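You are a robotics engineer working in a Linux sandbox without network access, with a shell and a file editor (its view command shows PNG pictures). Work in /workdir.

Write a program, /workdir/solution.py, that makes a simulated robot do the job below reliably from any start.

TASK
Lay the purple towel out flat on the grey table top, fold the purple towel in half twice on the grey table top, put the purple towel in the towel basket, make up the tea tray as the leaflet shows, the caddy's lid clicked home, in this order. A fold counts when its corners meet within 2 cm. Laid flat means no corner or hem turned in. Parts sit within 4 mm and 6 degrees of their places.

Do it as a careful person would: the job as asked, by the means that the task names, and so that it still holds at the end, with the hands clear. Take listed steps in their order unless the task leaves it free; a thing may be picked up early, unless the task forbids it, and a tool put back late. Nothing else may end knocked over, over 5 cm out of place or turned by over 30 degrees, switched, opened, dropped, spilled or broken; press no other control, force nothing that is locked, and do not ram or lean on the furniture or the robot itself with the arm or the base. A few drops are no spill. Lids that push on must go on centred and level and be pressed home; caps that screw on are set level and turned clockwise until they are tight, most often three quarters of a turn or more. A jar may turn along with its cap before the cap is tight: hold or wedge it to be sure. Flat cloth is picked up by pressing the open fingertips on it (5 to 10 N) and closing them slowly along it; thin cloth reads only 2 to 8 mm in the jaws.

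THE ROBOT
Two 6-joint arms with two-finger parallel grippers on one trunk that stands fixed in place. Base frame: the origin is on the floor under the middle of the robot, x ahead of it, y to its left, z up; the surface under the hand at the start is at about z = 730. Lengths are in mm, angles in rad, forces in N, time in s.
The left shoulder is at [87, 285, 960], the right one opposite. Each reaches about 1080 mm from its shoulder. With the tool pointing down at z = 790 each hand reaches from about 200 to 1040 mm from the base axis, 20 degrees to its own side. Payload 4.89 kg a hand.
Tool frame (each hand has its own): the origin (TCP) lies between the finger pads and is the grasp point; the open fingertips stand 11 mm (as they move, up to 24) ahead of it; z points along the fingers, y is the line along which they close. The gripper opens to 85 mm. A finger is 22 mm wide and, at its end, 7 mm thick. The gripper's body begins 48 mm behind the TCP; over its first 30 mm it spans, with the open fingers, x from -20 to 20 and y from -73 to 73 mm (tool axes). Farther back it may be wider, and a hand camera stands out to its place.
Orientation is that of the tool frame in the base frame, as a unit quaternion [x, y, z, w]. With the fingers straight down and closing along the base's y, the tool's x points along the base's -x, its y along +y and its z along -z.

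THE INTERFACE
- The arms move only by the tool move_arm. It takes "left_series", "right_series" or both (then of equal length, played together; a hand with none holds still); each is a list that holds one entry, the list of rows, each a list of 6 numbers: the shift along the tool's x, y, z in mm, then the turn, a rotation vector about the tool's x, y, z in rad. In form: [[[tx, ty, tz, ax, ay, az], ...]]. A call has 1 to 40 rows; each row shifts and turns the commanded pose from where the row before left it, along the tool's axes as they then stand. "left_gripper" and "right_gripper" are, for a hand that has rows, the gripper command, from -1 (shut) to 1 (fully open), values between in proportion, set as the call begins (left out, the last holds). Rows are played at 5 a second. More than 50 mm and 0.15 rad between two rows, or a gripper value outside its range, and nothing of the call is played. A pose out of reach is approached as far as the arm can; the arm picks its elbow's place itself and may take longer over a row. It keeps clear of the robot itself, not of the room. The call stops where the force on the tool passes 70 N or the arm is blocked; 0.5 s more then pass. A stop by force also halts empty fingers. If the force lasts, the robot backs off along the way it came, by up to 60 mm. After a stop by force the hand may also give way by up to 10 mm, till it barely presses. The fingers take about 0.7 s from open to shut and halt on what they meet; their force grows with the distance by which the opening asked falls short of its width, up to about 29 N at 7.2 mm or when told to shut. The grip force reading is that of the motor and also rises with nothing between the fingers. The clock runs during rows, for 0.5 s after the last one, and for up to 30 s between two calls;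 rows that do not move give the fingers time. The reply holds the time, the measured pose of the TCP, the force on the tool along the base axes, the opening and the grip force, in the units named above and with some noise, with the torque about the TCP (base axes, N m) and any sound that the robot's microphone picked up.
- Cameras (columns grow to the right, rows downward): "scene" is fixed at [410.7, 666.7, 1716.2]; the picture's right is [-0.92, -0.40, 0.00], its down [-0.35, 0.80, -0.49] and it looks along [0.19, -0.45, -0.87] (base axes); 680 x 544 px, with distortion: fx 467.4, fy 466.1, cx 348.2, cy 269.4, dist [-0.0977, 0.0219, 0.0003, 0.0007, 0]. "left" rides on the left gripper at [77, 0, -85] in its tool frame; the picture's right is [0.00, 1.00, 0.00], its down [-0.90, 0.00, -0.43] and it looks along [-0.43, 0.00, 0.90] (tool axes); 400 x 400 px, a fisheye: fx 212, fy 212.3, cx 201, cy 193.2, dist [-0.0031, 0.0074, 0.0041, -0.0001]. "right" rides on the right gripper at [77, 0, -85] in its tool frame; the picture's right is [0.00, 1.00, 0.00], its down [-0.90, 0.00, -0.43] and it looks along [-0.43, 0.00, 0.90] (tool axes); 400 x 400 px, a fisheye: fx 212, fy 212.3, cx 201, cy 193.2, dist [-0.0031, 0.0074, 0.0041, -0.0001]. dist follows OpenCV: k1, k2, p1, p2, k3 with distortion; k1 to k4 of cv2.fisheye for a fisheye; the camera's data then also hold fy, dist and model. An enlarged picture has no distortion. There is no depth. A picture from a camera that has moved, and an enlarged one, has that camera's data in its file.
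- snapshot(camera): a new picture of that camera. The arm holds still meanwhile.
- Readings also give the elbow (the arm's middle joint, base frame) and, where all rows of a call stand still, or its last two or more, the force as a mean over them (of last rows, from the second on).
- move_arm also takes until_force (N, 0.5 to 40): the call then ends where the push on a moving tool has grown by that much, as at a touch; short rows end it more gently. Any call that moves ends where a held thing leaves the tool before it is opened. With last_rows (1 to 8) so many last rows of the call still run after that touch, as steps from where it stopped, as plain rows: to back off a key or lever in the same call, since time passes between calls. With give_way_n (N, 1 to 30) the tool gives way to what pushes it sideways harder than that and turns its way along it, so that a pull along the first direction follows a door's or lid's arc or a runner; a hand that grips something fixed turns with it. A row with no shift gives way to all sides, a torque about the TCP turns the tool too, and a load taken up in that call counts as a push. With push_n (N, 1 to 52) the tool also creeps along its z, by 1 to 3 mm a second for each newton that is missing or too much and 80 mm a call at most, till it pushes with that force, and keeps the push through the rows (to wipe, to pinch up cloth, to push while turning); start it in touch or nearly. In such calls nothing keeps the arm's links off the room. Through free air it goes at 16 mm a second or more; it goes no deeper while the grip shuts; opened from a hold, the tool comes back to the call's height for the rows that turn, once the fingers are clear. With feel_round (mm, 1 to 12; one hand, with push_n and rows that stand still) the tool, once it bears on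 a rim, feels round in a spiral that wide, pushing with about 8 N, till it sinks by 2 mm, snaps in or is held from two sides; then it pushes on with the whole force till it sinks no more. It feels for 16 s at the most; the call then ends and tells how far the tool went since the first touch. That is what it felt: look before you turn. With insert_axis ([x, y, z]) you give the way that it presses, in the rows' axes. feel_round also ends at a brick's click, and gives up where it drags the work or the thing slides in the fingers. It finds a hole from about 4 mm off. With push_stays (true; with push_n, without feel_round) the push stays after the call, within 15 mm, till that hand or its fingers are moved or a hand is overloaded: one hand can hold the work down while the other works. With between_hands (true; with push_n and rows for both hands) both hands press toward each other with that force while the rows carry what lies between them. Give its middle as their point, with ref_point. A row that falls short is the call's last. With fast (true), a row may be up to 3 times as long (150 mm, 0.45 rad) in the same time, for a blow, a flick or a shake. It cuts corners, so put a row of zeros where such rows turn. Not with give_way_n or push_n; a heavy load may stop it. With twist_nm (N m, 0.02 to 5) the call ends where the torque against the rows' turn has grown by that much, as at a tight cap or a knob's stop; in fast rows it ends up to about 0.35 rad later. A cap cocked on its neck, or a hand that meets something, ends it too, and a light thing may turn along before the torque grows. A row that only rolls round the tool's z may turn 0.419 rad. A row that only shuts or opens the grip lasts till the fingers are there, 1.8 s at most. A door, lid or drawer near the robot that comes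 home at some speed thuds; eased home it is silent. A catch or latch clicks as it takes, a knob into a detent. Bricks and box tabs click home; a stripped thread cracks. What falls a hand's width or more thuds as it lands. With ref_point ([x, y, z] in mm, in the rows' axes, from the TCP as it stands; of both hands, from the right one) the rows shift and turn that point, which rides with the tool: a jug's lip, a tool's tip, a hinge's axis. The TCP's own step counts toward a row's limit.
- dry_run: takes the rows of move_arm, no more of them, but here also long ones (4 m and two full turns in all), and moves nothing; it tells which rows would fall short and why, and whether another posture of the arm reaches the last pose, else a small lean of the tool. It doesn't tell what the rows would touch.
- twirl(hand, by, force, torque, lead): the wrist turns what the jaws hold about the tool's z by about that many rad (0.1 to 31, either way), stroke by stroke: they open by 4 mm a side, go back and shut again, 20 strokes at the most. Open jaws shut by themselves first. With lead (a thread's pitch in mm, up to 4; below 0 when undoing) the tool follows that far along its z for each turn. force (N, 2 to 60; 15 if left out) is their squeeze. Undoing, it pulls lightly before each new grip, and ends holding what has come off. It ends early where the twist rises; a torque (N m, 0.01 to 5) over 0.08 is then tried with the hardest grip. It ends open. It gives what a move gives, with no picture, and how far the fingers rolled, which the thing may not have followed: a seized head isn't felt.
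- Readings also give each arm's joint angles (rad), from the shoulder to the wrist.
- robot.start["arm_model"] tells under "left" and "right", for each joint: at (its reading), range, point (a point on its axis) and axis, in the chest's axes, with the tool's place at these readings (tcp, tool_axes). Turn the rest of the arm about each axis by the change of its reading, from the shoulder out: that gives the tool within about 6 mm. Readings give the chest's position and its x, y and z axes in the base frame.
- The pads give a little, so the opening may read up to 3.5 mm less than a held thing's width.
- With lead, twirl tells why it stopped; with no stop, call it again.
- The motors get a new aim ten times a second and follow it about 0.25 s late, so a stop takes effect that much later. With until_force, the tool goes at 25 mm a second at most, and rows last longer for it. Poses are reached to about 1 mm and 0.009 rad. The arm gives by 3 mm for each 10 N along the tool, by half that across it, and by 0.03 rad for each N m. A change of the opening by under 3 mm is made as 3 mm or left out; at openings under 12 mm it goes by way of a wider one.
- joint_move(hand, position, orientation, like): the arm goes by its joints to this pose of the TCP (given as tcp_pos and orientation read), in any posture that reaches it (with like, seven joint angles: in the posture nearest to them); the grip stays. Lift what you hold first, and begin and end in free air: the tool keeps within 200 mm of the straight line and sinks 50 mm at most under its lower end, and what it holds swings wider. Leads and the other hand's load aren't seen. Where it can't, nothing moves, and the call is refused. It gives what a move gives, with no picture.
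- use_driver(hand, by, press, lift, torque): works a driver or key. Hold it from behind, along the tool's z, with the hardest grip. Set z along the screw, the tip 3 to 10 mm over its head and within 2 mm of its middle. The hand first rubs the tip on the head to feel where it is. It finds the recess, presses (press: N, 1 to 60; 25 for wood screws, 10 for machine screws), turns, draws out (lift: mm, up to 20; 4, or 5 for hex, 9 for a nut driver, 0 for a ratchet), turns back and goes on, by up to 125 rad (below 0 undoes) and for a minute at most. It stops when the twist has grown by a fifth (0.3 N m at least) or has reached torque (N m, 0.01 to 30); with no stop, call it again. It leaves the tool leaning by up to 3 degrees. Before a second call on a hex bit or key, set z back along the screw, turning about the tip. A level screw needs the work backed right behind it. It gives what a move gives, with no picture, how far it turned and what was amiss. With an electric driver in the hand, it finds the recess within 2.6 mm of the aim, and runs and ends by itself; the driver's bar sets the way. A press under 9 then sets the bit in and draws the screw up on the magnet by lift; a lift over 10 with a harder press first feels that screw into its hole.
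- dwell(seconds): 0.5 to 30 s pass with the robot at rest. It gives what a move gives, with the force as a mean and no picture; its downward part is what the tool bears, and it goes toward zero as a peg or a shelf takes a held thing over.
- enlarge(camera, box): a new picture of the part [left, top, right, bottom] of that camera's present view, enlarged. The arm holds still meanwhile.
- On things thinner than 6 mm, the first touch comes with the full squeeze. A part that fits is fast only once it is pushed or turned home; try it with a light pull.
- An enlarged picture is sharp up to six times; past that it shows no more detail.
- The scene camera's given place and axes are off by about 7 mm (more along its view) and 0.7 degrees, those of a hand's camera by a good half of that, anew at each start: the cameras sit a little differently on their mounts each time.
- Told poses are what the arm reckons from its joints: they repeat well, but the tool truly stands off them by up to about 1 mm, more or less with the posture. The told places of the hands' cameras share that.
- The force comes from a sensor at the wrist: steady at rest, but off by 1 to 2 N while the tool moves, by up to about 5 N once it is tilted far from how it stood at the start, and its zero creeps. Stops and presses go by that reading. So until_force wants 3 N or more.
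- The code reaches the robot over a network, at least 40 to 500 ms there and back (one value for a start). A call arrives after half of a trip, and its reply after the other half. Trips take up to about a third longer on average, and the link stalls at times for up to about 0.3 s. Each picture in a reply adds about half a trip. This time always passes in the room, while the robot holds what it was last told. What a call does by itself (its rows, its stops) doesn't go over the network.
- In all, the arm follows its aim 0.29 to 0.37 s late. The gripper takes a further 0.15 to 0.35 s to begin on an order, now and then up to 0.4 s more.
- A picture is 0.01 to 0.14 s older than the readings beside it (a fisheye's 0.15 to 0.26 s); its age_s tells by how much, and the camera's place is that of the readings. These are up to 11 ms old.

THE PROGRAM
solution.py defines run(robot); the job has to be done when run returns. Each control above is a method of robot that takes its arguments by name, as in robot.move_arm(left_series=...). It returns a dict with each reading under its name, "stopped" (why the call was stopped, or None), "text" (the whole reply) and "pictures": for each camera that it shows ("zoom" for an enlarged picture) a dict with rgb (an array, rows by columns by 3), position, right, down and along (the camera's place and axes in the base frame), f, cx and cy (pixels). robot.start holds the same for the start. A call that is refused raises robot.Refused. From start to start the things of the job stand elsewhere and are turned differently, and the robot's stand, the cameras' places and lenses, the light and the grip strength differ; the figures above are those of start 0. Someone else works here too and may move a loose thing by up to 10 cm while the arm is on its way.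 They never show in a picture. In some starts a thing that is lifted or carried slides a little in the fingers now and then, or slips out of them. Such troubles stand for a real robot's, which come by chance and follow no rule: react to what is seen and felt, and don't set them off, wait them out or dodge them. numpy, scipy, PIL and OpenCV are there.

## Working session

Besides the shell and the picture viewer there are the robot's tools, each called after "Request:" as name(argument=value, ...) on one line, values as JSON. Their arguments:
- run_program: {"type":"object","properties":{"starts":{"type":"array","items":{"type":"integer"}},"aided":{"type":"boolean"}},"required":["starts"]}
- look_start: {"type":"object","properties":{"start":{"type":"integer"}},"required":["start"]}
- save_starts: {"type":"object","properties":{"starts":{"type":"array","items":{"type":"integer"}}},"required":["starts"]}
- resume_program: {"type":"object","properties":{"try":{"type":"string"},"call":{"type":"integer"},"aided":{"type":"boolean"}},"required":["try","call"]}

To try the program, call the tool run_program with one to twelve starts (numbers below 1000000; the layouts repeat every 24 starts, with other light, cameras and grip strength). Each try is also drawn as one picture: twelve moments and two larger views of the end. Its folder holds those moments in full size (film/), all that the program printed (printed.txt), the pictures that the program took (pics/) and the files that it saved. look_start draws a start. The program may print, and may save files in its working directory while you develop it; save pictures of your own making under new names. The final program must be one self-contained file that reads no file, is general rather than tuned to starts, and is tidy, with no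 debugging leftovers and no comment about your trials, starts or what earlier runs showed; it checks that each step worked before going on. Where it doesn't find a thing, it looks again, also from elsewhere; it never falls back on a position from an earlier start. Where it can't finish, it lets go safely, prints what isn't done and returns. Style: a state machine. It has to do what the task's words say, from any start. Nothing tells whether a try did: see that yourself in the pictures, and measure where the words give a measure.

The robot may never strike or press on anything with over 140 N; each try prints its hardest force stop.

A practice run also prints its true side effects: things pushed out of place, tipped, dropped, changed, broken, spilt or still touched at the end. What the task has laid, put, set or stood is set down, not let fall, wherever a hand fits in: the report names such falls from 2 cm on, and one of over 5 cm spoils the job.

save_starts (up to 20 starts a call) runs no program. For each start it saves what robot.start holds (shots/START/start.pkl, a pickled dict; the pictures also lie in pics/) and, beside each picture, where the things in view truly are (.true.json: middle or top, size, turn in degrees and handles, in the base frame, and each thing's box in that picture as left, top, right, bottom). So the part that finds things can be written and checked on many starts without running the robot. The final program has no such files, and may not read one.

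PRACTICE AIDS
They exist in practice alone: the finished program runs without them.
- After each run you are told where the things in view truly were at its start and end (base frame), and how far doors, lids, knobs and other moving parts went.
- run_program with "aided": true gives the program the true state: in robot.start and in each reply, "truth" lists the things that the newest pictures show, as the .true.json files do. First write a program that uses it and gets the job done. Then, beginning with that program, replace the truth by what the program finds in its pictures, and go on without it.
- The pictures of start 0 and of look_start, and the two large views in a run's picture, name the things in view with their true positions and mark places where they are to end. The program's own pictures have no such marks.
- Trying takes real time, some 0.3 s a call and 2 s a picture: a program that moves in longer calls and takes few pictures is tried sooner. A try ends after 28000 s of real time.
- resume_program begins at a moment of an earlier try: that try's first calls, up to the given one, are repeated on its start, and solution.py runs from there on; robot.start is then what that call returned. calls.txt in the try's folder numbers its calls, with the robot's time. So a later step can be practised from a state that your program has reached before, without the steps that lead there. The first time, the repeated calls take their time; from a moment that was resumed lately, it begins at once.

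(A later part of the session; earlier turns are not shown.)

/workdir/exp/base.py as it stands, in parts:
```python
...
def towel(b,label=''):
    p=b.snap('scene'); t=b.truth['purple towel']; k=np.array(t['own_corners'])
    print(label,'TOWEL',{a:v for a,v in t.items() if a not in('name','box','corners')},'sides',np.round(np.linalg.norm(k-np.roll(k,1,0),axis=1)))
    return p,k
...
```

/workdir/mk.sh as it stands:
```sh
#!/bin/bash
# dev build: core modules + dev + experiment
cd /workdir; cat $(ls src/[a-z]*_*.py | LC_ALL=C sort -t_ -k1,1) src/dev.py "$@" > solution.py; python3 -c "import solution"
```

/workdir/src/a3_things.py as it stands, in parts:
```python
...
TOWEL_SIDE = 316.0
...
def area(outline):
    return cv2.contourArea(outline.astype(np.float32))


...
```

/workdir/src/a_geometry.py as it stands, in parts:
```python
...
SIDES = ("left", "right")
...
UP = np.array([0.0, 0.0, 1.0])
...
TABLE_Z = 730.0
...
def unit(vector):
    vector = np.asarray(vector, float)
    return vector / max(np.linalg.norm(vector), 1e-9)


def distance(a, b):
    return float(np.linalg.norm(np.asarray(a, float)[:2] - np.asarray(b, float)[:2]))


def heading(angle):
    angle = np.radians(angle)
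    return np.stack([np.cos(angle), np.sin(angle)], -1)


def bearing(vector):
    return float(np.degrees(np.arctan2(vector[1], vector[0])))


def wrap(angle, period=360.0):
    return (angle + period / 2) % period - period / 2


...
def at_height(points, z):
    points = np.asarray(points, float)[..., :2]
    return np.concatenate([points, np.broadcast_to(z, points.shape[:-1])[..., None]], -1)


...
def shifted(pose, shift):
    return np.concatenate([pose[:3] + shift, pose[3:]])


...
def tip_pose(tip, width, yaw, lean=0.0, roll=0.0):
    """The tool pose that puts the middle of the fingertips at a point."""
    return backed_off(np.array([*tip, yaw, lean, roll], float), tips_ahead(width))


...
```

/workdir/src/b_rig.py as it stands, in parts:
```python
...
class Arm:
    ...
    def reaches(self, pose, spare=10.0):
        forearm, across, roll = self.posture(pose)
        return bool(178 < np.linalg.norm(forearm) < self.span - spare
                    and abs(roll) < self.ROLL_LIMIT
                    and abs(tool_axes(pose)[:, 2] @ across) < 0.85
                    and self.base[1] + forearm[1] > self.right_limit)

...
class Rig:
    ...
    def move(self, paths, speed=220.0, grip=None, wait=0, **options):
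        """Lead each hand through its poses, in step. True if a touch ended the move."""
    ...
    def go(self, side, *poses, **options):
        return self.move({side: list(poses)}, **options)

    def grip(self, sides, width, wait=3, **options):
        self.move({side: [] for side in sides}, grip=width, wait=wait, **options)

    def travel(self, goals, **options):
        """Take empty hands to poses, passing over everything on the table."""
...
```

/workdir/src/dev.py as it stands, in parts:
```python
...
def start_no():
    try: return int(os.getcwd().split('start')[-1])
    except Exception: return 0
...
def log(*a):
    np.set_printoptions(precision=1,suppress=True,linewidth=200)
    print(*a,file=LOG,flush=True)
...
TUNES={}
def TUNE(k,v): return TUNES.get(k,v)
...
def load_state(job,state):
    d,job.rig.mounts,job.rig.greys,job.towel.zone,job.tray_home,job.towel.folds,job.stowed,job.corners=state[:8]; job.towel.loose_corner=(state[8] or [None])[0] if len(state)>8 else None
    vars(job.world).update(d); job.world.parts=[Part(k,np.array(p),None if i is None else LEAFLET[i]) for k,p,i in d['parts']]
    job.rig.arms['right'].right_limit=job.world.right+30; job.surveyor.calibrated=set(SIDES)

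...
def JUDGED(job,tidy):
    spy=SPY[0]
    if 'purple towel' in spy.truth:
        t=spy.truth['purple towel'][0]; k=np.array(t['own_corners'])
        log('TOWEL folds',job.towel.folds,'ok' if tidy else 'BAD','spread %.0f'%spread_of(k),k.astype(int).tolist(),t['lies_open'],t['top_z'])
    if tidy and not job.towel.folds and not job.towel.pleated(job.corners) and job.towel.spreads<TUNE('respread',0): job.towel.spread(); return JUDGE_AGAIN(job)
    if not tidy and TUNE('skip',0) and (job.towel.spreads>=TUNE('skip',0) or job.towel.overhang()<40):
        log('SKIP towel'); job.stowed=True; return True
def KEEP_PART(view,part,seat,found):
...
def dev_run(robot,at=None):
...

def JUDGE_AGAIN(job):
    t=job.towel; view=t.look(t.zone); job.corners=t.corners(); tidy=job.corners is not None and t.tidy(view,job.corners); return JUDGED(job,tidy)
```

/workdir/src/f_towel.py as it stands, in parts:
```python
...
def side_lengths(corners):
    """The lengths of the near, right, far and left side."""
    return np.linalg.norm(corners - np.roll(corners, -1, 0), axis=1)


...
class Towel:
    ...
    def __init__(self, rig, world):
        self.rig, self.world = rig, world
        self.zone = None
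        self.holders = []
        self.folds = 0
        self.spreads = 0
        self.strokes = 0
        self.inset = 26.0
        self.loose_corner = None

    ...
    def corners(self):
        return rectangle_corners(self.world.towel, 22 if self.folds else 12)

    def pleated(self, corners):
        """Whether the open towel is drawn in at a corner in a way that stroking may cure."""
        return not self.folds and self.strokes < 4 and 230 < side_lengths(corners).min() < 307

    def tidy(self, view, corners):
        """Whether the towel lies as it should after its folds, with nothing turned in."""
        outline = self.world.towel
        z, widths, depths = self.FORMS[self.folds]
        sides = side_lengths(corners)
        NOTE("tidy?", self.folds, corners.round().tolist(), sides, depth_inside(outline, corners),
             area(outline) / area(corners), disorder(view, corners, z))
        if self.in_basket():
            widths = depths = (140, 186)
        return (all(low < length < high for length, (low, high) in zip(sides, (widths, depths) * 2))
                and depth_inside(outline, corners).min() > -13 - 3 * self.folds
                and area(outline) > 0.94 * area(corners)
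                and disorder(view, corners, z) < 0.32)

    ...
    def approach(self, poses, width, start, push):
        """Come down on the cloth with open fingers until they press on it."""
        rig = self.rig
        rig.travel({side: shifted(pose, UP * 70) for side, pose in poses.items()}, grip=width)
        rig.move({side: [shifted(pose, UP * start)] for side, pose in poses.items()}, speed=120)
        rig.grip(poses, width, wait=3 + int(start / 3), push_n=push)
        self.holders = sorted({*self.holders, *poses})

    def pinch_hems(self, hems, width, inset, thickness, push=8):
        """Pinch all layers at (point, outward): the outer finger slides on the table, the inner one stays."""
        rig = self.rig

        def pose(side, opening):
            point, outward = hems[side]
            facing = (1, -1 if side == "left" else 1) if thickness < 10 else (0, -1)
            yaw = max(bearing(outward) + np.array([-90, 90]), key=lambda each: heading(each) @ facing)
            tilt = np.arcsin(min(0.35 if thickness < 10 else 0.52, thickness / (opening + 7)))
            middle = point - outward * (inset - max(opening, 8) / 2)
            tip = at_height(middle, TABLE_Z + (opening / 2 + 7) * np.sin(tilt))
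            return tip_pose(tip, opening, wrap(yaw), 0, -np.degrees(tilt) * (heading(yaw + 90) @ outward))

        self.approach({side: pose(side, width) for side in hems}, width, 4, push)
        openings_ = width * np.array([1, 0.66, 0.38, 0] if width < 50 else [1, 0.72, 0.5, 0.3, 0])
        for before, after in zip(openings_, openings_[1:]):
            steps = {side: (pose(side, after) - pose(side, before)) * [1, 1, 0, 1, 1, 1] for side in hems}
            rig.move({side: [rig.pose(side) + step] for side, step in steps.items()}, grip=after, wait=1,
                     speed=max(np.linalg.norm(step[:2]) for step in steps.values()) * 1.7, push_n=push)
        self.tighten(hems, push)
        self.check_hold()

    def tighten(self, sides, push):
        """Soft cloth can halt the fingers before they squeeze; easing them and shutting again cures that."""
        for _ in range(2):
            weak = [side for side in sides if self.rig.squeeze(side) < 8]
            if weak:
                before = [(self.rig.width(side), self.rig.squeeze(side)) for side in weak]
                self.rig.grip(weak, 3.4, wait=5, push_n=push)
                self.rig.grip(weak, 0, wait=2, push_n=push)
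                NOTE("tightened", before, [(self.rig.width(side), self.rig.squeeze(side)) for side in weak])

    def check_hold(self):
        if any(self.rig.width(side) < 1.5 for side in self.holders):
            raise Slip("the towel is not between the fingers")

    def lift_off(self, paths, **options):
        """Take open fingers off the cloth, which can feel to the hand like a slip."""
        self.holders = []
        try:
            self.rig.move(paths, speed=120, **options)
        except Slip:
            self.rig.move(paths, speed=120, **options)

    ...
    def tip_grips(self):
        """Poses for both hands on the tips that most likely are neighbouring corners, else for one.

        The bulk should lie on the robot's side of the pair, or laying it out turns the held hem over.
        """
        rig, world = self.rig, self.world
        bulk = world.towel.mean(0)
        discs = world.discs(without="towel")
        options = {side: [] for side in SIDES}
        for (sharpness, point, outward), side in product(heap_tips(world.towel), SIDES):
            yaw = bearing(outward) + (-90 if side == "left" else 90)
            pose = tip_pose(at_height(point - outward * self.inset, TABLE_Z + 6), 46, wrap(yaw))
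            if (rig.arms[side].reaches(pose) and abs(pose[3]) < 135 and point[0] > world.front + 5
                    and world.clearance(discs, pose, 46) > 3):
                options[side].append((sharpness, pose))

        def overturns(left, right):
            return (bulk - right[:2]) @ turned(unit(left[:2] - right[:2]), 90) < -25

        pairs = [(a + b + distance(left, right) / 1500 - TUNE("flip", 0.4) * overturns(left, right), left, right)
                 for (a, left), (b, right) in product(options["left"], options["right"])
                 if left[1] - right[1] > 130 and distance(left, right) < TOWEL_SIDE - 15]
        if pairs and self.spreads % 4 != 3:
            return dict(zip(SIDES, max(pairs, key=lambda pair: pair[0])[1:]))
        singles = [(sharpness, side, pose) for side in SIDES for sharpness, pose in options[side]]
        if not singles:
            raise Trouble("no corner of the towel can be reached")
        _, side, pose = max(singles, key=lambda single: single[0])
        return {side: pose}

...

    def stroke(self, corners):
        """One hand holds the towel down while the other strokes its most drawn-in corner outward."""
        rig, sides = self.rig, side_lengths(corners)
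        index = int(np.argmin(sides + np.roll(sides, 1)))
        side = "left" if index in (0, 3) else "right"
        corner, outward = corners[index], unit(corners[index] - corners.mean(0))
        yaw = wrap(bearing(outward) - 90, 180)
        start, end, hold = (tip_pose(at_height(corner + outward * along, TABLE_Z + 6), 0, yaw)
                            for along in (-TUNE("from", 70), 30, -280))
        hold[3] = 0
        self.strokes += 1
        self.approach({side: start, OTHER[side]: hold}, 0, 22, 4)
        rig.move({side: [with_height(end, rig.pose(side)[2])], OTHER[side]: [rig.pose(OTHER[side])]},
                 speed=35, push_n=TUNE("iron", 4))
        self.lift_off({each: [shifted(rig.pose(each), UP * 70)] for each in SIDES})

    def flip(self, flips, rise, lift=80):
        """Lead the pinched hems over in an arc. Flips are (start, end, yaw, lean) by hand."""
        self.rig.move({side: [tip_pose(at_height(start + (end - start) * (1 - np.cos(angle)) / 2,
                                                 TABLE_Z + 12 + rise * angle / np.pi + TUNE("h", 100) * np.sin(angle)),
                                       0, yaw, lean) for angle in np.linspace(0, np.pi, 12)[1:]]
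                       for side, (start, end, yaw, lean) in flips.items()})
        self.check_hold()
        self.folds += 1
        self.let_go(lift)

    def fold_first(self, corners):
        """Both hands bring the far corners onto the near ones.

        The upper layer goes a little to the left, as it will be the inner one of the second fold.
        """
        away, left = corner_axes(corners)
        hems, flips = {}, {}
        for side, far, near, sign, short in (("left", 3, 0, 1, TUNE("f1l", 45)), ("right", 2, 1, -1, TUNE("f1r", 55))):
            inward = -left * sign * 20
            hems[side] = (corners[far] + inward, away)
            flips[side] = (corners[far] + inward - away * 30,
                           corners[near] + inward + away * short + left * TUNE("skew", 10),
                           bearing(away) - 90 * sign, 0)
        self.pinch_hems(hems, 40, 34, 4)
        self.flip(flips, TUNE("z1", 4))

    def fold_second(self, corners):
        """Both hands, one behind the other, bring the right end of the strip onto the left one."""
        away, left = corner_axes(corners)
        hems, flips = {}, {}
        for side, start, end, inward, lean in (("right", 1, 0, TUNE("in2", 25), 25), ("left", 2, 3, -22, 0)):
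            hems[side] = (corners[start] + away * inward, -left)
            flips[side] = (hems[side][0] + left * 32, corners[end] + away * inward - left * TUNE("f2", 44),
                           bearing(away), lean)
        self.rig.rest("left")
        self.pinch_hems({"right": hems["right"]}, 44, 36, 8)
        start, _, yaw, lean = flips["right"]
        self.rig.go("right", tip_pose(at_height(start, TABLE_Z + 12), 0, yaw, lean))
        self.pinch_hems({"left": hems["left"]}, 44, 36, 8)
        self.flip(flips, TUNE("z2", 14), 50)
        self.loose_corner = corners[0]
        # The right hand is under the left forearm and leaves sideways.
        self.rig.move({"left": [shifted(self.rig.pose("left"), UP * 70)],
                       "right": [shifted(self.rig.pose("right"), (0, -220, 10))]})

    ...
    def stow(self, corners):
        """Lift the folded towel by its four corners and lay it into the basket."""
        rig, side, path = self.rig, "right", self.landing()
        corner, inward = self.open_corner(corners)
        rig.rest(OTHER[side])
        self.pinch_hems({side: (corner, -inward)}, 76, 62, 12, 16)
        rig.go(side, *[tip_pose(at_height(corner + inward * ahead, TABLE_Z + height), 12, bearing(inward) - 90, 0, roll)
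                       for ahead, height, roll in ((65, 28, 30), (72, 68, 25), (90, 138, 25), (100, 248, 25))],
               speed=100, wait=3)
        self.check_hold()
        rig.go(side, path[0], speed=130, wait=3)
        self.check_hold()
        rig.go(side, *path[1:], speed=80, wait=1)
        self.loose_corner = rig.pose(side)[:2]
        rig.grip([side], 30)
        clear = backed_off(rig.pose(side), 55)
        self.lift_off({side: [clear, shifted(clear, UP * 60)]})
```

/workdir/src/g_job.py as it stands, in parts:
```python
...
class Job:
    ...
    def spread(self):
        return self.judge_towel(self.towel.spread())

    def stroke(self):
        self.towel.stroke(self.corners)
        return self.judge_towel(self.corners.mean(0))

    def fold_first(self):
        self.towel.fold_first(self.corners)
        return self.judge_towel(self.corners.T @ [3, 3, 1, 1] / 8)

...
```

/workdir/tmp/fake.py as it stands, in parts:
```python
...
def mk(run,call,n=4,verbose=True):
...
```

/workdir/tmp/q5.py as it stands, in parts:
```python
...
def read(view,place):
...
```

```bash
cd /workdir && cat > tmp/ed.py <<'E'
def sub(f,a,b):
    f='/workdir/src/'+f; s=open(f).read(); assert s.count(a)==1,(f,a,s.count(a)); open(f,'w').write(s.replace(a,b))
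def between(f,a,b,new):
    f='/workdir/src/'+f; s=open(f).read(); assert s.count(a)==1,(f,a,s.count(a)); i=s.index(a); j=s.index(b,i); open(f,'w').write(s[:i]+new+s[j:])
E
cd tmp && python3 - <<'E'
from ed import *
between('f_towel.py','    def pinch_hems(','    def tighten(','''    def pinch_hems(self, hems, facings, width, inset, thickness, push=8):
        """Pinch all layers at (point, outward): the outer finger slides on the table, the inner one stays on top."""
        rig = self.rig

        def pose(side, opening):
            point, outward = hems[side]
            yaw = max(bearing(outward) + np.array([-90, 90]), key=lambda each: heading(each) @ facings[side])
            middle = point - outward * (inset - max(opening, 8) / 2)
            for tilt in np.linspace(np.arcsin(min(max(0.35, thickness / 23), thickness / (opening + 7))), 0, 20):
                tip = at_height(middle, TABLE_Z + (opening / 2 + 7) * np.sin(tilt))
                tilted = tip_pose(tip, opening, wrap(yaw), 0, -np.degrees(tilt) * (heading(yaw + 90) @ outward))
                if rig.arms[side].reaches(tilted):
                    break
            return tilted

        self.approach({side: pose(side, width) for side in hems}, width, 4, push)
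        widths = width * np.array([1, 0.66, 0.38, 0] if width < 50 else [1, 0.72, 0.5, 0.3, 0])
        for before, after in zip(widths, widths[1:]):
            steps = {side: (pose(side, after) - pose(side, before)) * [1, 1, 0, 1, 1, 1] for side in hems}
            rig.move({side: [rig.pose(side) + step] for side, step in steps.items()}, grip=after, wait=1,
                     speed=1.7 * max(2, *(np.linalg.norm(step[:2]) for step in steps.values())), push_n=push)
        self.tighten(hems, push)
        self.check_hold()

''')
sub('f_towel.py','''    def pinch_hems(self, hems, facings, width, inset, thickness, push=8):
        """Pinch all layers at (point, outward): the outer finger slides on the table, the inner one stays on top."""''',
'''    def pinch_hems(self, hems, width, inset, thickness, push=8):
        """Pinch all layers at (point, outward, yaw): the outer finger slides on the table, the inner one stays on top."""''')
sub('f_towel.py','''            point, outward = hems[side]
            yaw = max(bearing(outward) + np.array([-90, 90]), key=lambda each: heading(each) @ facings[side])
''','''            point, outward, yaw = hems[side]
''')
sub('f_towel.py','''            hems[side] = (corners[far] + inward, away)
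''','''            hems[side] = (corners[far] + inward, away, bearing(away) - 90 * sign)
''')
sub('f_towel.py','''                           bearing(away) - 90 * sign, 0)''','''                           hems[side][2], 0)''')
sub('f_towel.py','hems[side] = (corners[start] + away * inward, -left)','hems[side] = (corners[start] + away * inward, -left, bearing(away))')
sub('f_towel.py','self.pinch_hems({side: (corner, -inward)}, 76, 62, 12, 16)','self.pinch_hems({side: (corner, -inward, bearing(inward) - 90)}, 76, 62, 12, 16)')
between('f_towel.py','    def pleated(','    def tidy(','''    def pleated(self, corners):
        """Whether the open towel's near or far hem is too short, in a way that stroking may cure."""
        sides = side_lengths(corners)
        return not self.folds and self.strokes < 2 and 255 < sides[::2].min() < 306 and sides[1::2].min() > 295

    def doubled(self):
        """Whether the towel lies in a rectangle that is too small for a single layer."""
        outline = self.world.towel
        frame = cv2.boxPoints(cv2.minAreaRect(outline.astype(np.float32)))
        return 0.82 * area(frame) < area(outline) < 0.68 * TOWEL_SIDE ** 2

''')
between('f_towel.py','    def stroke(','    def flip(','''    def stroke(self, corners):
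        """One hand holds the short hem down while the other strokes its drawn-in corner outward."""
        rig, sides = self.rig, side_lengths(corners)
        ends = dict(zip(SIDES, (3, 2) if sides[2] < sides[0] else (0, 1)))
        side, holder = sorted(SIDES, key=lambda each: distance(corners[ends[each]], corners[ends[each] - 2]))
        poses = {each: tip_pose(at_height(corners[end] + unit(corners.mean(0) - corners[end]) * 32, TABLE_Z - 2), 0, 0)
                 for each, end in ends.items()}
        self.strokes += 1
        rig.travel({each: shifted(pose, UP * 40) for each, pose in poses.items()}, grip=0)
        for each in (side, holder):
            rig.go(each, poses[each], until_force=4)
        rig.grip([holder], 0, wait=4, push_n=12, push_stays=True)
        outward = at_height(unit(corners[ends[side]] - corners[ends[holder]]), 0.0)
        rig.go(side, shifted(rig.pose(side), outward * (TOWEL_SIDE + 15 - sides[::2].min())), speed=25, push_n=4)
        self.lift_off({each: [shifted(rig.pose(each), UP * 70)] for each in SIDES})

''')
sub('f_towel.py','''        The bulk should lie on the robot's side of the pair, or laying it out turns the held hem over.
        """
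        rig, world = self.rig, self.world
        bulk = world.towel.mean(0)
''','''        The bulk should lie on the robot's side of the pair, or laying it out turns the held hem over.
        A doubled towel is taken by its upper layer alone, where it is open.
        """
        rig, world = self.rig, self.world
        bulk, doubled = world.towel.mean(0), self.doubled()
''')
sub('f_towel.py','point - outward * self.inset,','point - outward * (TUNE("deep", 48) if doubled else self.inset),')
sub('f_towel.py','''                options[side].append((sharpness, pose))
''','''                options[side].append((sharpness - doubled * distance(point, self.loose_corner) / 1000, pose))
''')
sub('f_towel.py','TUNE("flip", 0.4) * overturns(left, right)','0.4 * (overturns(left, right) != doubled)')
sub('f_towel.py','self.loose_corner = None','self.loose_corner = np.zeros(2)')
sub('f_towel.py','TUNE("f1l", 45)','TUNE("f1l", 43)')
sub('f_towel.py','TUNE("f1r", 55)','TUNE("f1r", 59)')
sub('f_towel.py','TUNE("f2", 44)','TUNE("f2", 49)')
sub('dev.py','''    if tidy and not job.towel.folds and''','''    if tidy and job.towel.folds==TUNE('undo',-1):
        TUNES['undo']=-1; log('UNDO'); job.towel.spread(); return JUDGE_AGAIN(job)
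    if tidy and not job.towel.folds and''')
E
cd ..; sed -n '/def judge_towel/,/def spread/p' src/g_job.py
```

```text
    def judge_towel(self, centre):
        """Look at the towel and name the state that it needs next."""
        view = self.towel.look(centre)
        self.corners = self.towel.corners()
        tidy = self.corners is not None and self.towel.tidy(view, self.corners)
        if JUDGED(self, tidy):
            return "return_tray"
        if self.corners is not None and self.towel.pleated(self.corners):
            return "stroke"
        if not tidy:
            return "spread"
        if self.towel.in_basket():
            self.stowed = True
            return "return_tray"
        if self.towel.folds < 2:
            return ("fold_first", "fold_second")[self.towel.folds]
        inward = self.towel.open_corner(self.corners)[1]
        return "stow" if abs(bearing(inward) - Towel.PAD_BEARING) < 20 else "turn_pad"

    def spread(self):
```

```bash
cd /workdir/tmp && python3 - <<'E'
from ed import *
sub('g_job.py','''        if JUDGED(self, tidy):
            return "return_tray"
''','''        if forced := JUDGED(self, tidy):
            return forced
''')
sub('dev.py','''log('UNDO'); job.towel.spread(); return JUDGE_AGAIN(job)''','''log('UNDO'); return 'spread\'''')
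sub('dev.py','''job.towel.spread(); return JUDGE_AGAIN(job)''','''return 'spread\'''')
sub('dev.py','''job.stowed=True; return True''','''job.stowed=True; return 'return_tray\'''')
s=open('/workdir/src/dev.py').read(); open('/workdir/src/dev.py','w').write(s[:s.index('def JUDGE_AGAIN')])
sub('dev.py',"job.towel.loose_corner=(state[8] or [None])[0] if len(state)>8 else None","job.towel.loose_corner=state[8][0] if len(state)>8 and state[8] and state[8][0] is not None else np.zeros(2)")
E
cd ..; cat > exp/t65.py <<'E'
def run(robot):
    TUNES.update(surveys=3,skip=6,calls=450,only='towel')
    TUNES.update({172:dict(undo=1),175:dict(undo=2),176:dict(respread=2),177:dict(undo=1),178:dict(undo=2),179:dict(respread=2)}.get(start_no(),{}))
    dev_run(robot)
E
./mk.sh exp/t65.py; cd tmp; cat smoke.py; python3 smoke.py 2>&1 | tail -3; cat > s4.py <<'E'
from fake import *
f,job=mk('064_start148',146,4); job.towel.stroke(job.corners)
f,job=mk('064_start152',119,8); job.towel.fold_first(job.corners)
for c in (137,157):
    f,job=mk('064_start152',c,8); print(job.towel.doubled(),job.towel.tip_grips())
f,job=mk('064_start152',101,8); print(job.towel.doubled(),job.towel.tip_grips())
E
python3 s4.py
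```

```text
from fake import *
class Stop(BaseException): pass
f=Fake(4,False); f.enlarge=lambda **k: (_ for _ in ()).throw(Stop())
try: solution.run(f)
except Stop: print('reached first picture')
f,job=mk('040_start64',151,16,True); print('spread'); print(job.towel.spread())
f,job=mk('048_start85',160,4,True); print('spread flat'); job.towel.pinch_tips(job.towel.tip_grips()); f.w=2; job.towel.pinch_tips(job.towel.tip_grips())
f,job=mk('048_start92',157,4,False); job.towel.fold_first(job.corners)
f,job=mk('048_start92',169,4,False); job.towel.fold_second(job.corners)
f,job=mk('048_start92',197,4,False); job.towel.turn_pad(job.corners); job.towel.stow(job.corners); print('ok')
  * tightened [(5, 0.0)] [(5, 0.0)]
  * tightened [(5, 0.0)] [(5, 0.0)]
ok
   l [840.6 112.2 792.    0.    0.    0. ] 13 5 {}
   r [ 833.3 -125.5  792.     0.     0.     0. ] 13 5 {}
   r [ 833.3 -125.5  752.     0.     0.     0. ] 1 5 {'until_force': 4}
   l [840.6 112.2 752.    0.    0.    0. ] 1 5 {'until_force': 4}
   l [840.6 112.2 752.    0.    0.    0. ] 4 5 {'push_n': 12, 'push_stays': True}
   r [ 831.9 -175.9  752.     0.     0.     0. ] 11 5 {'push_n': 4}
   l [840.6 112.2 822.    0.    0.    0. ] 3 5 {}
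   r [ 831.9 -175.9  822.     0.     0.     0. ] 3 5 {}
   l [863.7  78.2 823.7 -92.7   0.   -4.9] 16 40 {}
   r [ 851.5 -189.7  823.7   87.3   -0.     4.9] 16 40 {}
   l [863.7  78.2 757.7 -92.7   0.   -4.9] 3 40 {}
   r [ 851.5 -189.7  757.7   87.3   -0.     4.9] 3 40 {}
   l [863.7  78.2 757.7 -92.7   0.   -4.9] 4 40 {'push_n': 8}
   r [ 851.5 -189.7  757.7   87.3   -0.     4.9] 4 40 {'push_n': 8}
   l [857.8  78.4 757.7 -92.7   0.   -6.9] 4 26 {'push_n': 8}
   r [ 845.6 -189.4  757.7   87.3   -0.     6.9] 4 26 {'push_n': 8}
   l [853.7  78.6 757.7 -92.7  -0.  -10.4] 4 15 {'push_n': 8}
   r [ 841.5 -189.2  757.7   87.3   -0.    10.4] 4 15 {'push_n': 8}
   l [851.3  78.7 757.7 -92.7  -0.  -12.9] 4 5 {'push_n': 8}
   r [ 842.1 -189.2  757.7   87.3    0.    20.5] 4 5 {'push_n': 8}
   l [851.3  78.7 757.7 -92.7  -0.  -12.9] 5 5 {'push_n': 8}
   r [ 842.1 -189.2  757.7   87.3    0.    20.5] 5 5 {'push_n': 8}
   l [851.3  78.7 757.7 -92.7  -0.  -12.9] 2 5 {'push_n': 8}
   r [ 842.1 -189.2  757.7   87.3    0.    20.5] 2 5 {'push_n': 8}
  * tightened [(5, 0.0), (5, 0.1)] [(5, 0.0), (5, 0.1)]
   l [851.3  78.7 757.7 -92.7  -0.  -12.9] 5 5 {'push_n': 8}
   r [ 842.1 -189.2  757.7   87.3    0.    20.5] 5 5 {'push_n': 8}
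   l [851.3  78.7 757.7 -92.7  -0.  -12.9] 2 5 {'push_n': 8}
   r [ 842.1 -189.2  757.7   87.3    0.    20.5] 2 5 {'push_n': 8}
  * tightened [(5, 0.0), (5, 0.1)] [(5, 0.0), (5, 0.1)]
   l [604.4 105.1 770.  -92.7   0.    0. ] 13 5 {}
   r [ 606.2 -174.   770.    87.3    0.     0. ] 13 5 {}
   l [604.4 105.1 770.  -92.7   0.    0. ] 3 30 {}
   r [ 606.2 -174.   770.    87.3    0.     0. ] 3 30 {}
   l [604.4 105.1 850.  -92.7   0.    0. ] 4 30 {}
   r [ 606.2 -174.   850.    87.3    0.     0. ] 4 30 {}
True {'left': array([599.6,  90.7, 756.5,  38.4,   0. ,   0. ]), 'right': array([ 665. , -170.8,  756.5,   40. ,    0. ,    0. ])}
True {'left': array([598.3,  90.7, 756.5,  56.7,   0. ,   0. ])}
False {'left': array([836.9, 107.5, 756.5, -38.9,   0. ,   0. ]), 'right': array([724.5, -82.7, 756.5, -31.9,   0. ,   0. ])}
```

```bash
cd /workdir/tmp && python3 - <<'E'
from ed import *
sub('f_towel.py','and point[0] > world.front + 5','and pose[0] + 26 * outward[0] > world.front')
E
cd ..; ./mk.sh exp/t65.py; cd tmp; python3 s4.py | tail -3
```

```text
True {'left': array([599.6,  90.7, 756.5,  38.4,   0. ,   0. ]), 'right': array([ 582.7, -162.3,  756.5,  -59.5,    0. ,    0. ])}
True {'left': array([598.3,  90.7, 756.5,  56.7,   0. ,   0. ])}
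False {'left': array([836.9, 107.5, 756.5, -38.9,   0. ,   0. ]), 'right': array([724.5, -82.7, 756.5, -31.9,   0. ,   0. ])}
```

Request:
run_program(starts=[172,175,176,177,178,179], aided=true)

```text
start 172: the program ran to its end; ended at 681 s after 263 calls; force stops 0; side effects: none; picture: runs/065_start172/film.png
truly, at the start (base frame, mm): purple towel middle [727.0, 30.0, 750.0], its own corners [[628.0, 75.0, 738.0], [678.0, -32.0, 733.0], [704.0, -94.0, 738.0], [837.0, 146.0, 739.0]], 31% lying open; grey table top top [908.0, 20.0, 730.0], turned -90.0 degrees; chaki basket top [882.0, -326.0, 734.0], turned -91.0 degrees; lacquer tea tray middle [665.0, 364.0, 740.0], turned -99.0 degrees; clay teapot middle [925.0, 502.0, 762.0], turned 129.0 degrees; tea strainer middle [861.0, 266.0, 749.0], turned -153.0 degrees; clay teapot lid middle [979.0, 253.0, 744.0], turned -86.0 degrees; copper caddy middle [621.0, -169.0, 762.0], turned -172.0 degrees; inner caddy lid middle [704.0, -169.0, 739.0], turned 53.0 degrees; celadon cup middle [958.0, 116.0, 758.0], turned 9.0 degrees; celadon cup middle [748.0, 158.0, 758.0], turned 132.0 degrees; wrapped sweet middle [931.0, -117.0, 738.0], turned -109.0 degrees; outer caddy lid middle [656.0, -343.0, 745.0], turned 53.0 degrees; towel basket middle [882.0, -326.0, 744.0], turned -91.0 degrees
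truly, at the end (base frame, mm): purple towel middle [749.0, -9.0, 742.0], its own corners [[848.0, 152.0, 744.0], [594.0, 5.0, 740.0], [845.0, -164.0, 770.0], [819.0, -2.0, 733.0]], 41% lying open; grey table top top [908.0, 20.0, 730.0], turned -90.0 degrees; chaki basket top [882.0, -326.0, 734.0], turned -91.0 degrees; lacquer tea tray middle [655.0, 515.0, 740.0], turned -92.0 degrees; clay teapot middle [925.0, 502.0, 762.0], turned 129.0 degrees; tea strainer middle [861.0, 266.0, 749.0], turned -153.0 degrees; clay teapot lid middle [979.0, 253.0, 744.0], turned -86.0 degrees; copper caddy middle [636.0, 538.0, 774.0], turned 170.0 degrees; inner caddy lid middle [590.0, -273.0, 739.0], turned 43.0 degrees; celadon cup middle [958.0, 116.0, 758.0], turned 9.0 degrees; celadon cup middle [828.0, 368.0, 758.0], turned -177.0 degrees; wrapped sweet middle [790.0, 569.0, 738.0], turned -79.0 degrees; outer caddy lid middle [656.0, -343.0, 745.0], turned 53.0 degrees
Trouble in 'make_room': stopped in row 40 (left hand): the held thing left the tool; the commanded pose is now the measured one.
Trouble while recovering: the part found nothing to stand on.
Not done: teapot, strainer, teapot lid, caddy, inner lid, outer lid, cup, cup, sweet.

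start 175: the program ran to its end; ended at 626 s after 253 calls; force stops 0; side effects: none; picture: runs/065_start175/film.png
truly, at the start (base frame, mm): purple towel middle [725.0, -16.0, 751.0], its own corners [[630.0, 29.0, 735.0], [676.0, -78.0, 733.0], [692.0, -132.0, 733.0], [847.0, 85.0, 738.0]], 35% lying open; grey table top top [908.0, -80.0, 730.0], turned -90.0 degrees; chaki basket top [898.0, -437.0, 734.0], turned -94.0 degrees; lacquer tea tray middle [657.0, 296.0, 740.0], turned -93.0 degrees; clay teapot middle [991.0, 361.0, 762.0], turned -144.0 degrees; tea strainer middle [844.0, 234.0, 749.0], turned -160.0 degrees; clay teapot lid middle [922.0, -6.0, 744.0], turned 21.0 degrees; copper caddy middle [690.0, -417.0, 762.0], turned -128.0 degrees; inner caddy lid middle [719.0, -273.0, 739.0], turned 11.0 degrees; celadon cup middle [960.0, -103.0, 758.0], turned 55.0 degrees; celadon cup middle [804.0, 102.0, 758.0], turned 168.0 degrees; wrapped sweet middle [846.0, -214.0, 738.0], turned 0.0 degrees; outer caddy lid middle [683.0, -626.0, 745.0], turned -118.0 degrees; towel basket middle [898.0, -437.0, 744.0], turned -94.0 degrees
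truly, at the end (base frame, mm): purple towel middle [656.0, -43.0, 740.0], its own corners [[862.0, -20.0, 733.0], [615.0, -125.0, 733.0], [495.0, -101.0, 664.0], [582.0, -72.0, 733.0]], 34% lying open; grey table top top [908.0, -80.0, 730.0], turned -90.0 degrees; chaki basket top [898.0, -437.0, 734.0], turned -94.0 degrees; lacquer tea tray middle [657.0, 296.0, 740.0], turned -93.0 degrees; clay teapot middle [991.0, 361.0, 762.0], turned -144.0 degrees; tea strainer middle [844.0, 234.0, 749.0], turned -160.0 degrees; clay teapot lid middle [897.0, 491.0, 745.0], turned 50.0 degrees; copper caddy middle [690.0, -417.0, 762.0], turned -128.0 degrees; inner caddy lid middle [719.0, -273.0, 739.0], turned 11.0 degrees; celadon cup middle [755.0, 492.0, 758.0], turned 105.0 degrees; celadon cup middle [835.0, 392.0, 758.0], turned -112.0 degrees; wrapped sweet middle [978.0, 173.0, 738.0], turned 0.0 degrees; outer caddy lid middle [683.0, -626.0, 745.0], turned -118.0 degrees
Not done: teapot, strainer, teapot lid, caddy, inner lid, outer lid, cup, cup, sweet.

start 176: the program ran to its end; ended at 578 s after 215 calls; force stops 0; side effects: none; picture: runs/065_start176/film.png
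truly, at the start (base frame, mm): purple towel middle [730.0, 20.0, 749.0], its own corners [[638.0, 66.0, 733.0], [683.0, -39.0, 733.0], [708.0, -102.0, 738.0], [851.0, 130.0, 738.0]], 34% lying open; grey table top top [908.0, 20.0, 730.0], turned -90.0 degrees; chaki basket top [809.0, -381.0, 734.0], turned 79.0 degrees; lacquer tea tray middle [712.0, 387.0, 740.0], turned -96.0 degrees; clay teapot middle [914.0, 480.0, 762.0], turned 64.0 degrees; tea strainer middle [637.0, 202.0, 749.0], turned -16.0 degrees; clay teapot lid middle [950.0, 179.0, 744.0], turned 106.0 degrees; copper caddy middle [647.0, -151.0, 762.0], turned 98.0 degrees; inner caddy lid middle [584.0, -251.0, 739.0], turned 47.0 degrees; celadon cup middle [846.0, -150.0, 758.0], turned -77.0 degrees; celadon cup middle [850.0, 197.0, 758.0], turned 43.0 degrees; wrapped sweet middle [973.0, -100.0, 738.0], turned -76.0 degrees; outer caddy lid middle [635.0, -414.0, 745.0], turned 83.0 degrees; towel basket middle [809.0, -381.0, 744.0], turned 79.0 degrees
truly, at the end (base frame, mm): purple towel middle [812.0, -379.0, 746.0], its own corners [[726.0, -436.0, 737.0], [731.0, -442.0, 761.0], [718.0, -435.0, 747.0], [718.0, -426.0, 737.0]], 26% lying open; grey table top top [908.0, 20.0, 730.0], turned -90.0 degrees; chaki basket top [809.0, -381.0, 734.0], turned 79.0 degrees; lacquer tea tray middle [712.0, 387.0, 740.0], turned -96.0 degrees; clay teapot middle [914.0, 480.0, 762.0], turned 64.0 degrees; tea strainer middle [637.0, 202.0, 749.0], turned -16.0 degrees; clay teapot lid middle [950.0, 179.0, 744.0], turned 106.0 degrees; copper caddy middle [860.0, 312.0, 762.0], turned 133.0 degrees; inner caddy lid middle [582.0, 632.0, 739.0], turned 127.0 degrees; celadon cup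 middle [981.0, -227.0, 758.0], turned -86.0 degrees; celadon cup middle [850.0, 197.0, 758.0], turned 43.0 degrees; wrapped sweet middle [973.0, -100.0, 738.0], turned -76.0 degrees; outer caddy lid middle [635.0, -414.0, 745.0], turned 83.0 degrees
Not done: teapot, strainer, teapot lid, caddy, inner lid, outer lid, cup, cup, sweet.

start 177: the program ran to its end; ended at 544 s after 231 calls; force stops 0; side effects: none; picture: runs/065_start177/film.png
truly, at the start (base frame, mm): purple towel middle [680.0, 120.0, 749.0], its own corners [[588.0, 166.0, 733.0], [633.0, 61.0, 733.0], [658.0, -2.0, 738.0], [801.0, 230.0, 738.0]], 34% lying open; grey table top top [858.0, 120.0, 730.0], turned -90.0 degrees; chaki basket top [816.0, -243.0, 734.0], turned 87.0 degrees; lacquer tea tray middle [625.0, 459.0, 740.0], turned -83.0 degrees; clay teapot middle [970.0, 496.0, 762.0], turned -78.0 degrees; tea strainer middle [640.0, 246.0, 749.0], turned 113.0 degrees; clay teapot lid middle [843.0, 357.0, 744.0], turned 6.0 degrees; copper caddy middle [534.0, 37.0, 762.0], turned -64.0 degrees; inner caddy lid middle [621.0, -279.0, 739.0], turned 130.0 degrees; celadon cup middle [854.0, 181.0, 758.0], turned 143.0 degrees; celadon cup middle [903.0, 51.0, 758.0], turned 21.0 degrees; wrapped sweet middle [912.0, -47.0, 738.0], turned -76.0 degrees; outer caddy lid middle [538.0, -297.0, 745.0], turned -175.0 degrees; towel basket middle [816.0, -243.0, 744.0], turned 87.0 degrees
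truly, at the end (base frame, mm): purple towel middle [672.0, 76.0, 737.0], its own corners [[656.0, -11.0, 733.0], [808.0, -72.0, 746.0], [809.0, 228.0, 733.0], [495.0, 205.0, 736.0]], 77% lying open; grey table top top [858.0, 120.0, 730.0], turned -90.0 degrees; chaki basket top [816.0, -243.0, 734.0], turned 87.0 degrees; lacquer tea tray middle [625.0, 459.0, 740.0], turned -83.0 degrees; clay teapot middle [970.0, 496.0, 762.0], turned -78.0 degrees; tea strainer middle [824.0, 464.0, 749.0], turned -177.0 degrees; clay teapot lid middle [843.0, 357.0, 744.0], turned 6.0 degrees; copper caddy middle [549.0, 725.0, 762.0], turned 6.0 degrees; inner caddy lid middle [621.0, -279.0, 739.0], turned 130.0 degrees; celadon cup middle [925.0, 303.0, 758.0], turned 143.0 degrees; celadon cup middle [567.0, -178.0, 758.0], turned 1.0 degrees; wrapped sweet middle [912.0, -47.0, 738.0], turned -76.0 degrees; outer caddy lid middle [538.0, -297.0, 745.0], turned -175.0 degrees
Not done: teapot, strainer, teapot lid, caddy, inner lid, outer lid, cup, cup, sweet.

start 178: the program ran to its end; ended at 587 s after 260 calls; force stops 0; side effects: none; picture: runs/065_start178/film.png
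truly, at the start (base frame, mm): purple towel middle [700.0, 85.0, 750.0], its own corners [[597.0, 112.0, 735.0], [659.0, 17.0, 733.0], [686.0, -35.0, 733.0], [796.0, 216.0, 739.0]], 34% lying open; grey table top top [908.0, 20.0, 730.0], turned -90.0 degrees; chaki basket top [827.0, -322.0, 734.0], turned -135.0 degrees; lacquer tea tray middle [652.0, 333.0, 740.0], turned -91.0 degrees; clay teapot middle [860.0, 522.0, 762.0], turned -168.0 degrees; tea strainer middle [808.0, 301.0, 749.0], turned 18.0 degrees; clay teapot lid middle [920.0, 47.0, 744.0], turned -90.0 degrees; copper caddy middle [594.0, -56.0, 762.0], turned 38.0 degrees; inner caddy lid middle [624.0, -241.0, 739.0], turned 102.0 degrees; celadon cup middle [904.0, 247.0, 758.0], turned 77.0 degrees; celadon cup middle [897.0, -60.0, 758.0], turned -66.0 degrees; wrapped sweet middle [990.0, -39.0, 738.0], turned 91.0 degrees; outer caddy lid middle [629.0, -426.0, 745.0], turned -175.0 degrees; towel basket middle [827.0, -322.0, 744.0], turned -135.0 degrees
truly, at the end (base frame, mm): purple towel middle [656.0, 34.0, 739.0], its own corners [[878.0, 74.0, 754.0], [584.0, 89.0, 734.0], [491.0, 12.0, 663.0], [597.0, 131.0, 733.0]], 38% lying open; grey table top top [908.0, 20.0, 730.0], turned -90.0 degrees; chaki basket top [827.0, -322.0, 734.0], turned -135.0 degrees; lacquer tea tray middle [652.0, 333.0, 740.0], turned -91.0 degrees; clay teapot middle [860.0, 522.0, 762.0], turned -168.0 degrees; tea strainer middle [808.0, 301.0, 749.0], turned 18.0 degrees; clay teapot lid middle [914.0, 269.0, 745.0], turned -80.0 degrees; copper caddy middle [616.0, 547.0, 762.0], turned 68.0 degrees; inner caddy lid middle [624.0, -241.0, 739.0], turned 102.0 degrees; celadon cup middle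 [856.0, 388.0, 758.0], turned 87.0 degrees; celadon cup middle [935.0, 429.0, 758.0], turned -46.0 degrees; wrapped sweet middle [990.0, -39.0, 738.0], turned 91.0 degrees; outer caddy lid middle [629.0, -426.0, 745.0], turned -175.0 degrees
Not done: teapot, strainer, teapot lid, caddy, inner lid, outer lid, cup, cup, sweet.

start 179: the program ran to its end; ended at 739 s after 302 calls; force stops 0; side effects: none; picture: runs/065_start179/film.png
truly, at the start (base frame, mm): purple towel middle [677.0, 103.0, 750.0], its own corners [[583.0, 157.0, 736.0], [628.0, 45.0, 733.0], [638.0, -5.0, 734.0], [813.0, 189.0, 740.0]], 30% lying open; grey table top top [858.0, 70.0, 730.0], turned -90.0 degrees; chaki basket top [852.0, -290.0, 734.0], turned 67.0 degrees; lacquer tea tray middle [592.0, 385.0, 740.0], turned -86.0 degrees; clay teapot middle [872.0, 538.0, 762.0], turned -57.0 degrees; tea strainer middle [766.0, 276.0, 749.0], turned 154.0 degrees; clay teapot lid middle [1007.0, 343.0, 744.0], turned -160.0 degrees; copper caddy middle [626.0, -244.0, 762.0], turned -100.0 degrees; inner caddy lid middle [547.0, -65.0, 739.0], turned 173.0 degrees; celadon cup middle [880.0, 266.0, 758.0], turned 133.0 degrees; celadon cup middle [956.0, -73.0, 758.0], turned -175.0 degrees; wrapped sweet middle [712.0, -97.0, 738.0], turned 135.0 degrees; outer caddy lid middle [644.0, -391.0, 745.0], turned 56.0 degrees; towel basket middle [852.0, -290.0, 744.0], turned 67.0 degrees
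truly, at the end (base frame, mm): purple towel middle [856.0, -288.0, 747.0], its own corners [[763.0, -318.0, 737.0], [759.0, -337.0, 757.0], [752.0, -324.0, 745.0], [755.0, -310.0, 738.0]], 27% lying open; grey table top top [858.0, 70.0, 730.0], turned -90.0 degrees; chaki basket top [852.0, -290.0, 734.0], turned 67.0 degrees; lacquer tea tray middle [592.0, 385.0, 740.0], turned -86.0 degrees; clay teapot middle [872.0, 538.0, 762.0], turned -57.0 degrees; tea strainer middle [783.0, 318.0, 749.0], turned 154.0 degrees; clay teapot lid middle [1007.0, 343.0, 744.0], turned -160.0 degrees; copper caddy middle [626.0, -244.0, 762.0], turned -100.0 degrees; inner caddy lid middle [543.0, -202.0, 739.0], turned 163.0 degrees; celadon cup middle [865.0, 398.0, 758.0], turned 143.0 degrees; celadon cup middle [956.0, -73.0, 758.0], turned -175.0 degrees; wrapped sweet middle [927.0, 276.0, 738.0], turned 135.0 degrees; outer caddy lid middle [644.0, -391.0, 745.0], turned 56.0 degrees
Trouble in 'stow': stopped in row 4 (right hand): the held thing left the tool; the commanded pose is now the measured one.
Trouble in 'stow': stopped in row 4 (right hand): the held thing left the tool; the commanded pose is now the measured one.
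Not done: teapot, strainer, teapot lid, caddy, inner lid, outer lid, cup, cup, sweet.
```

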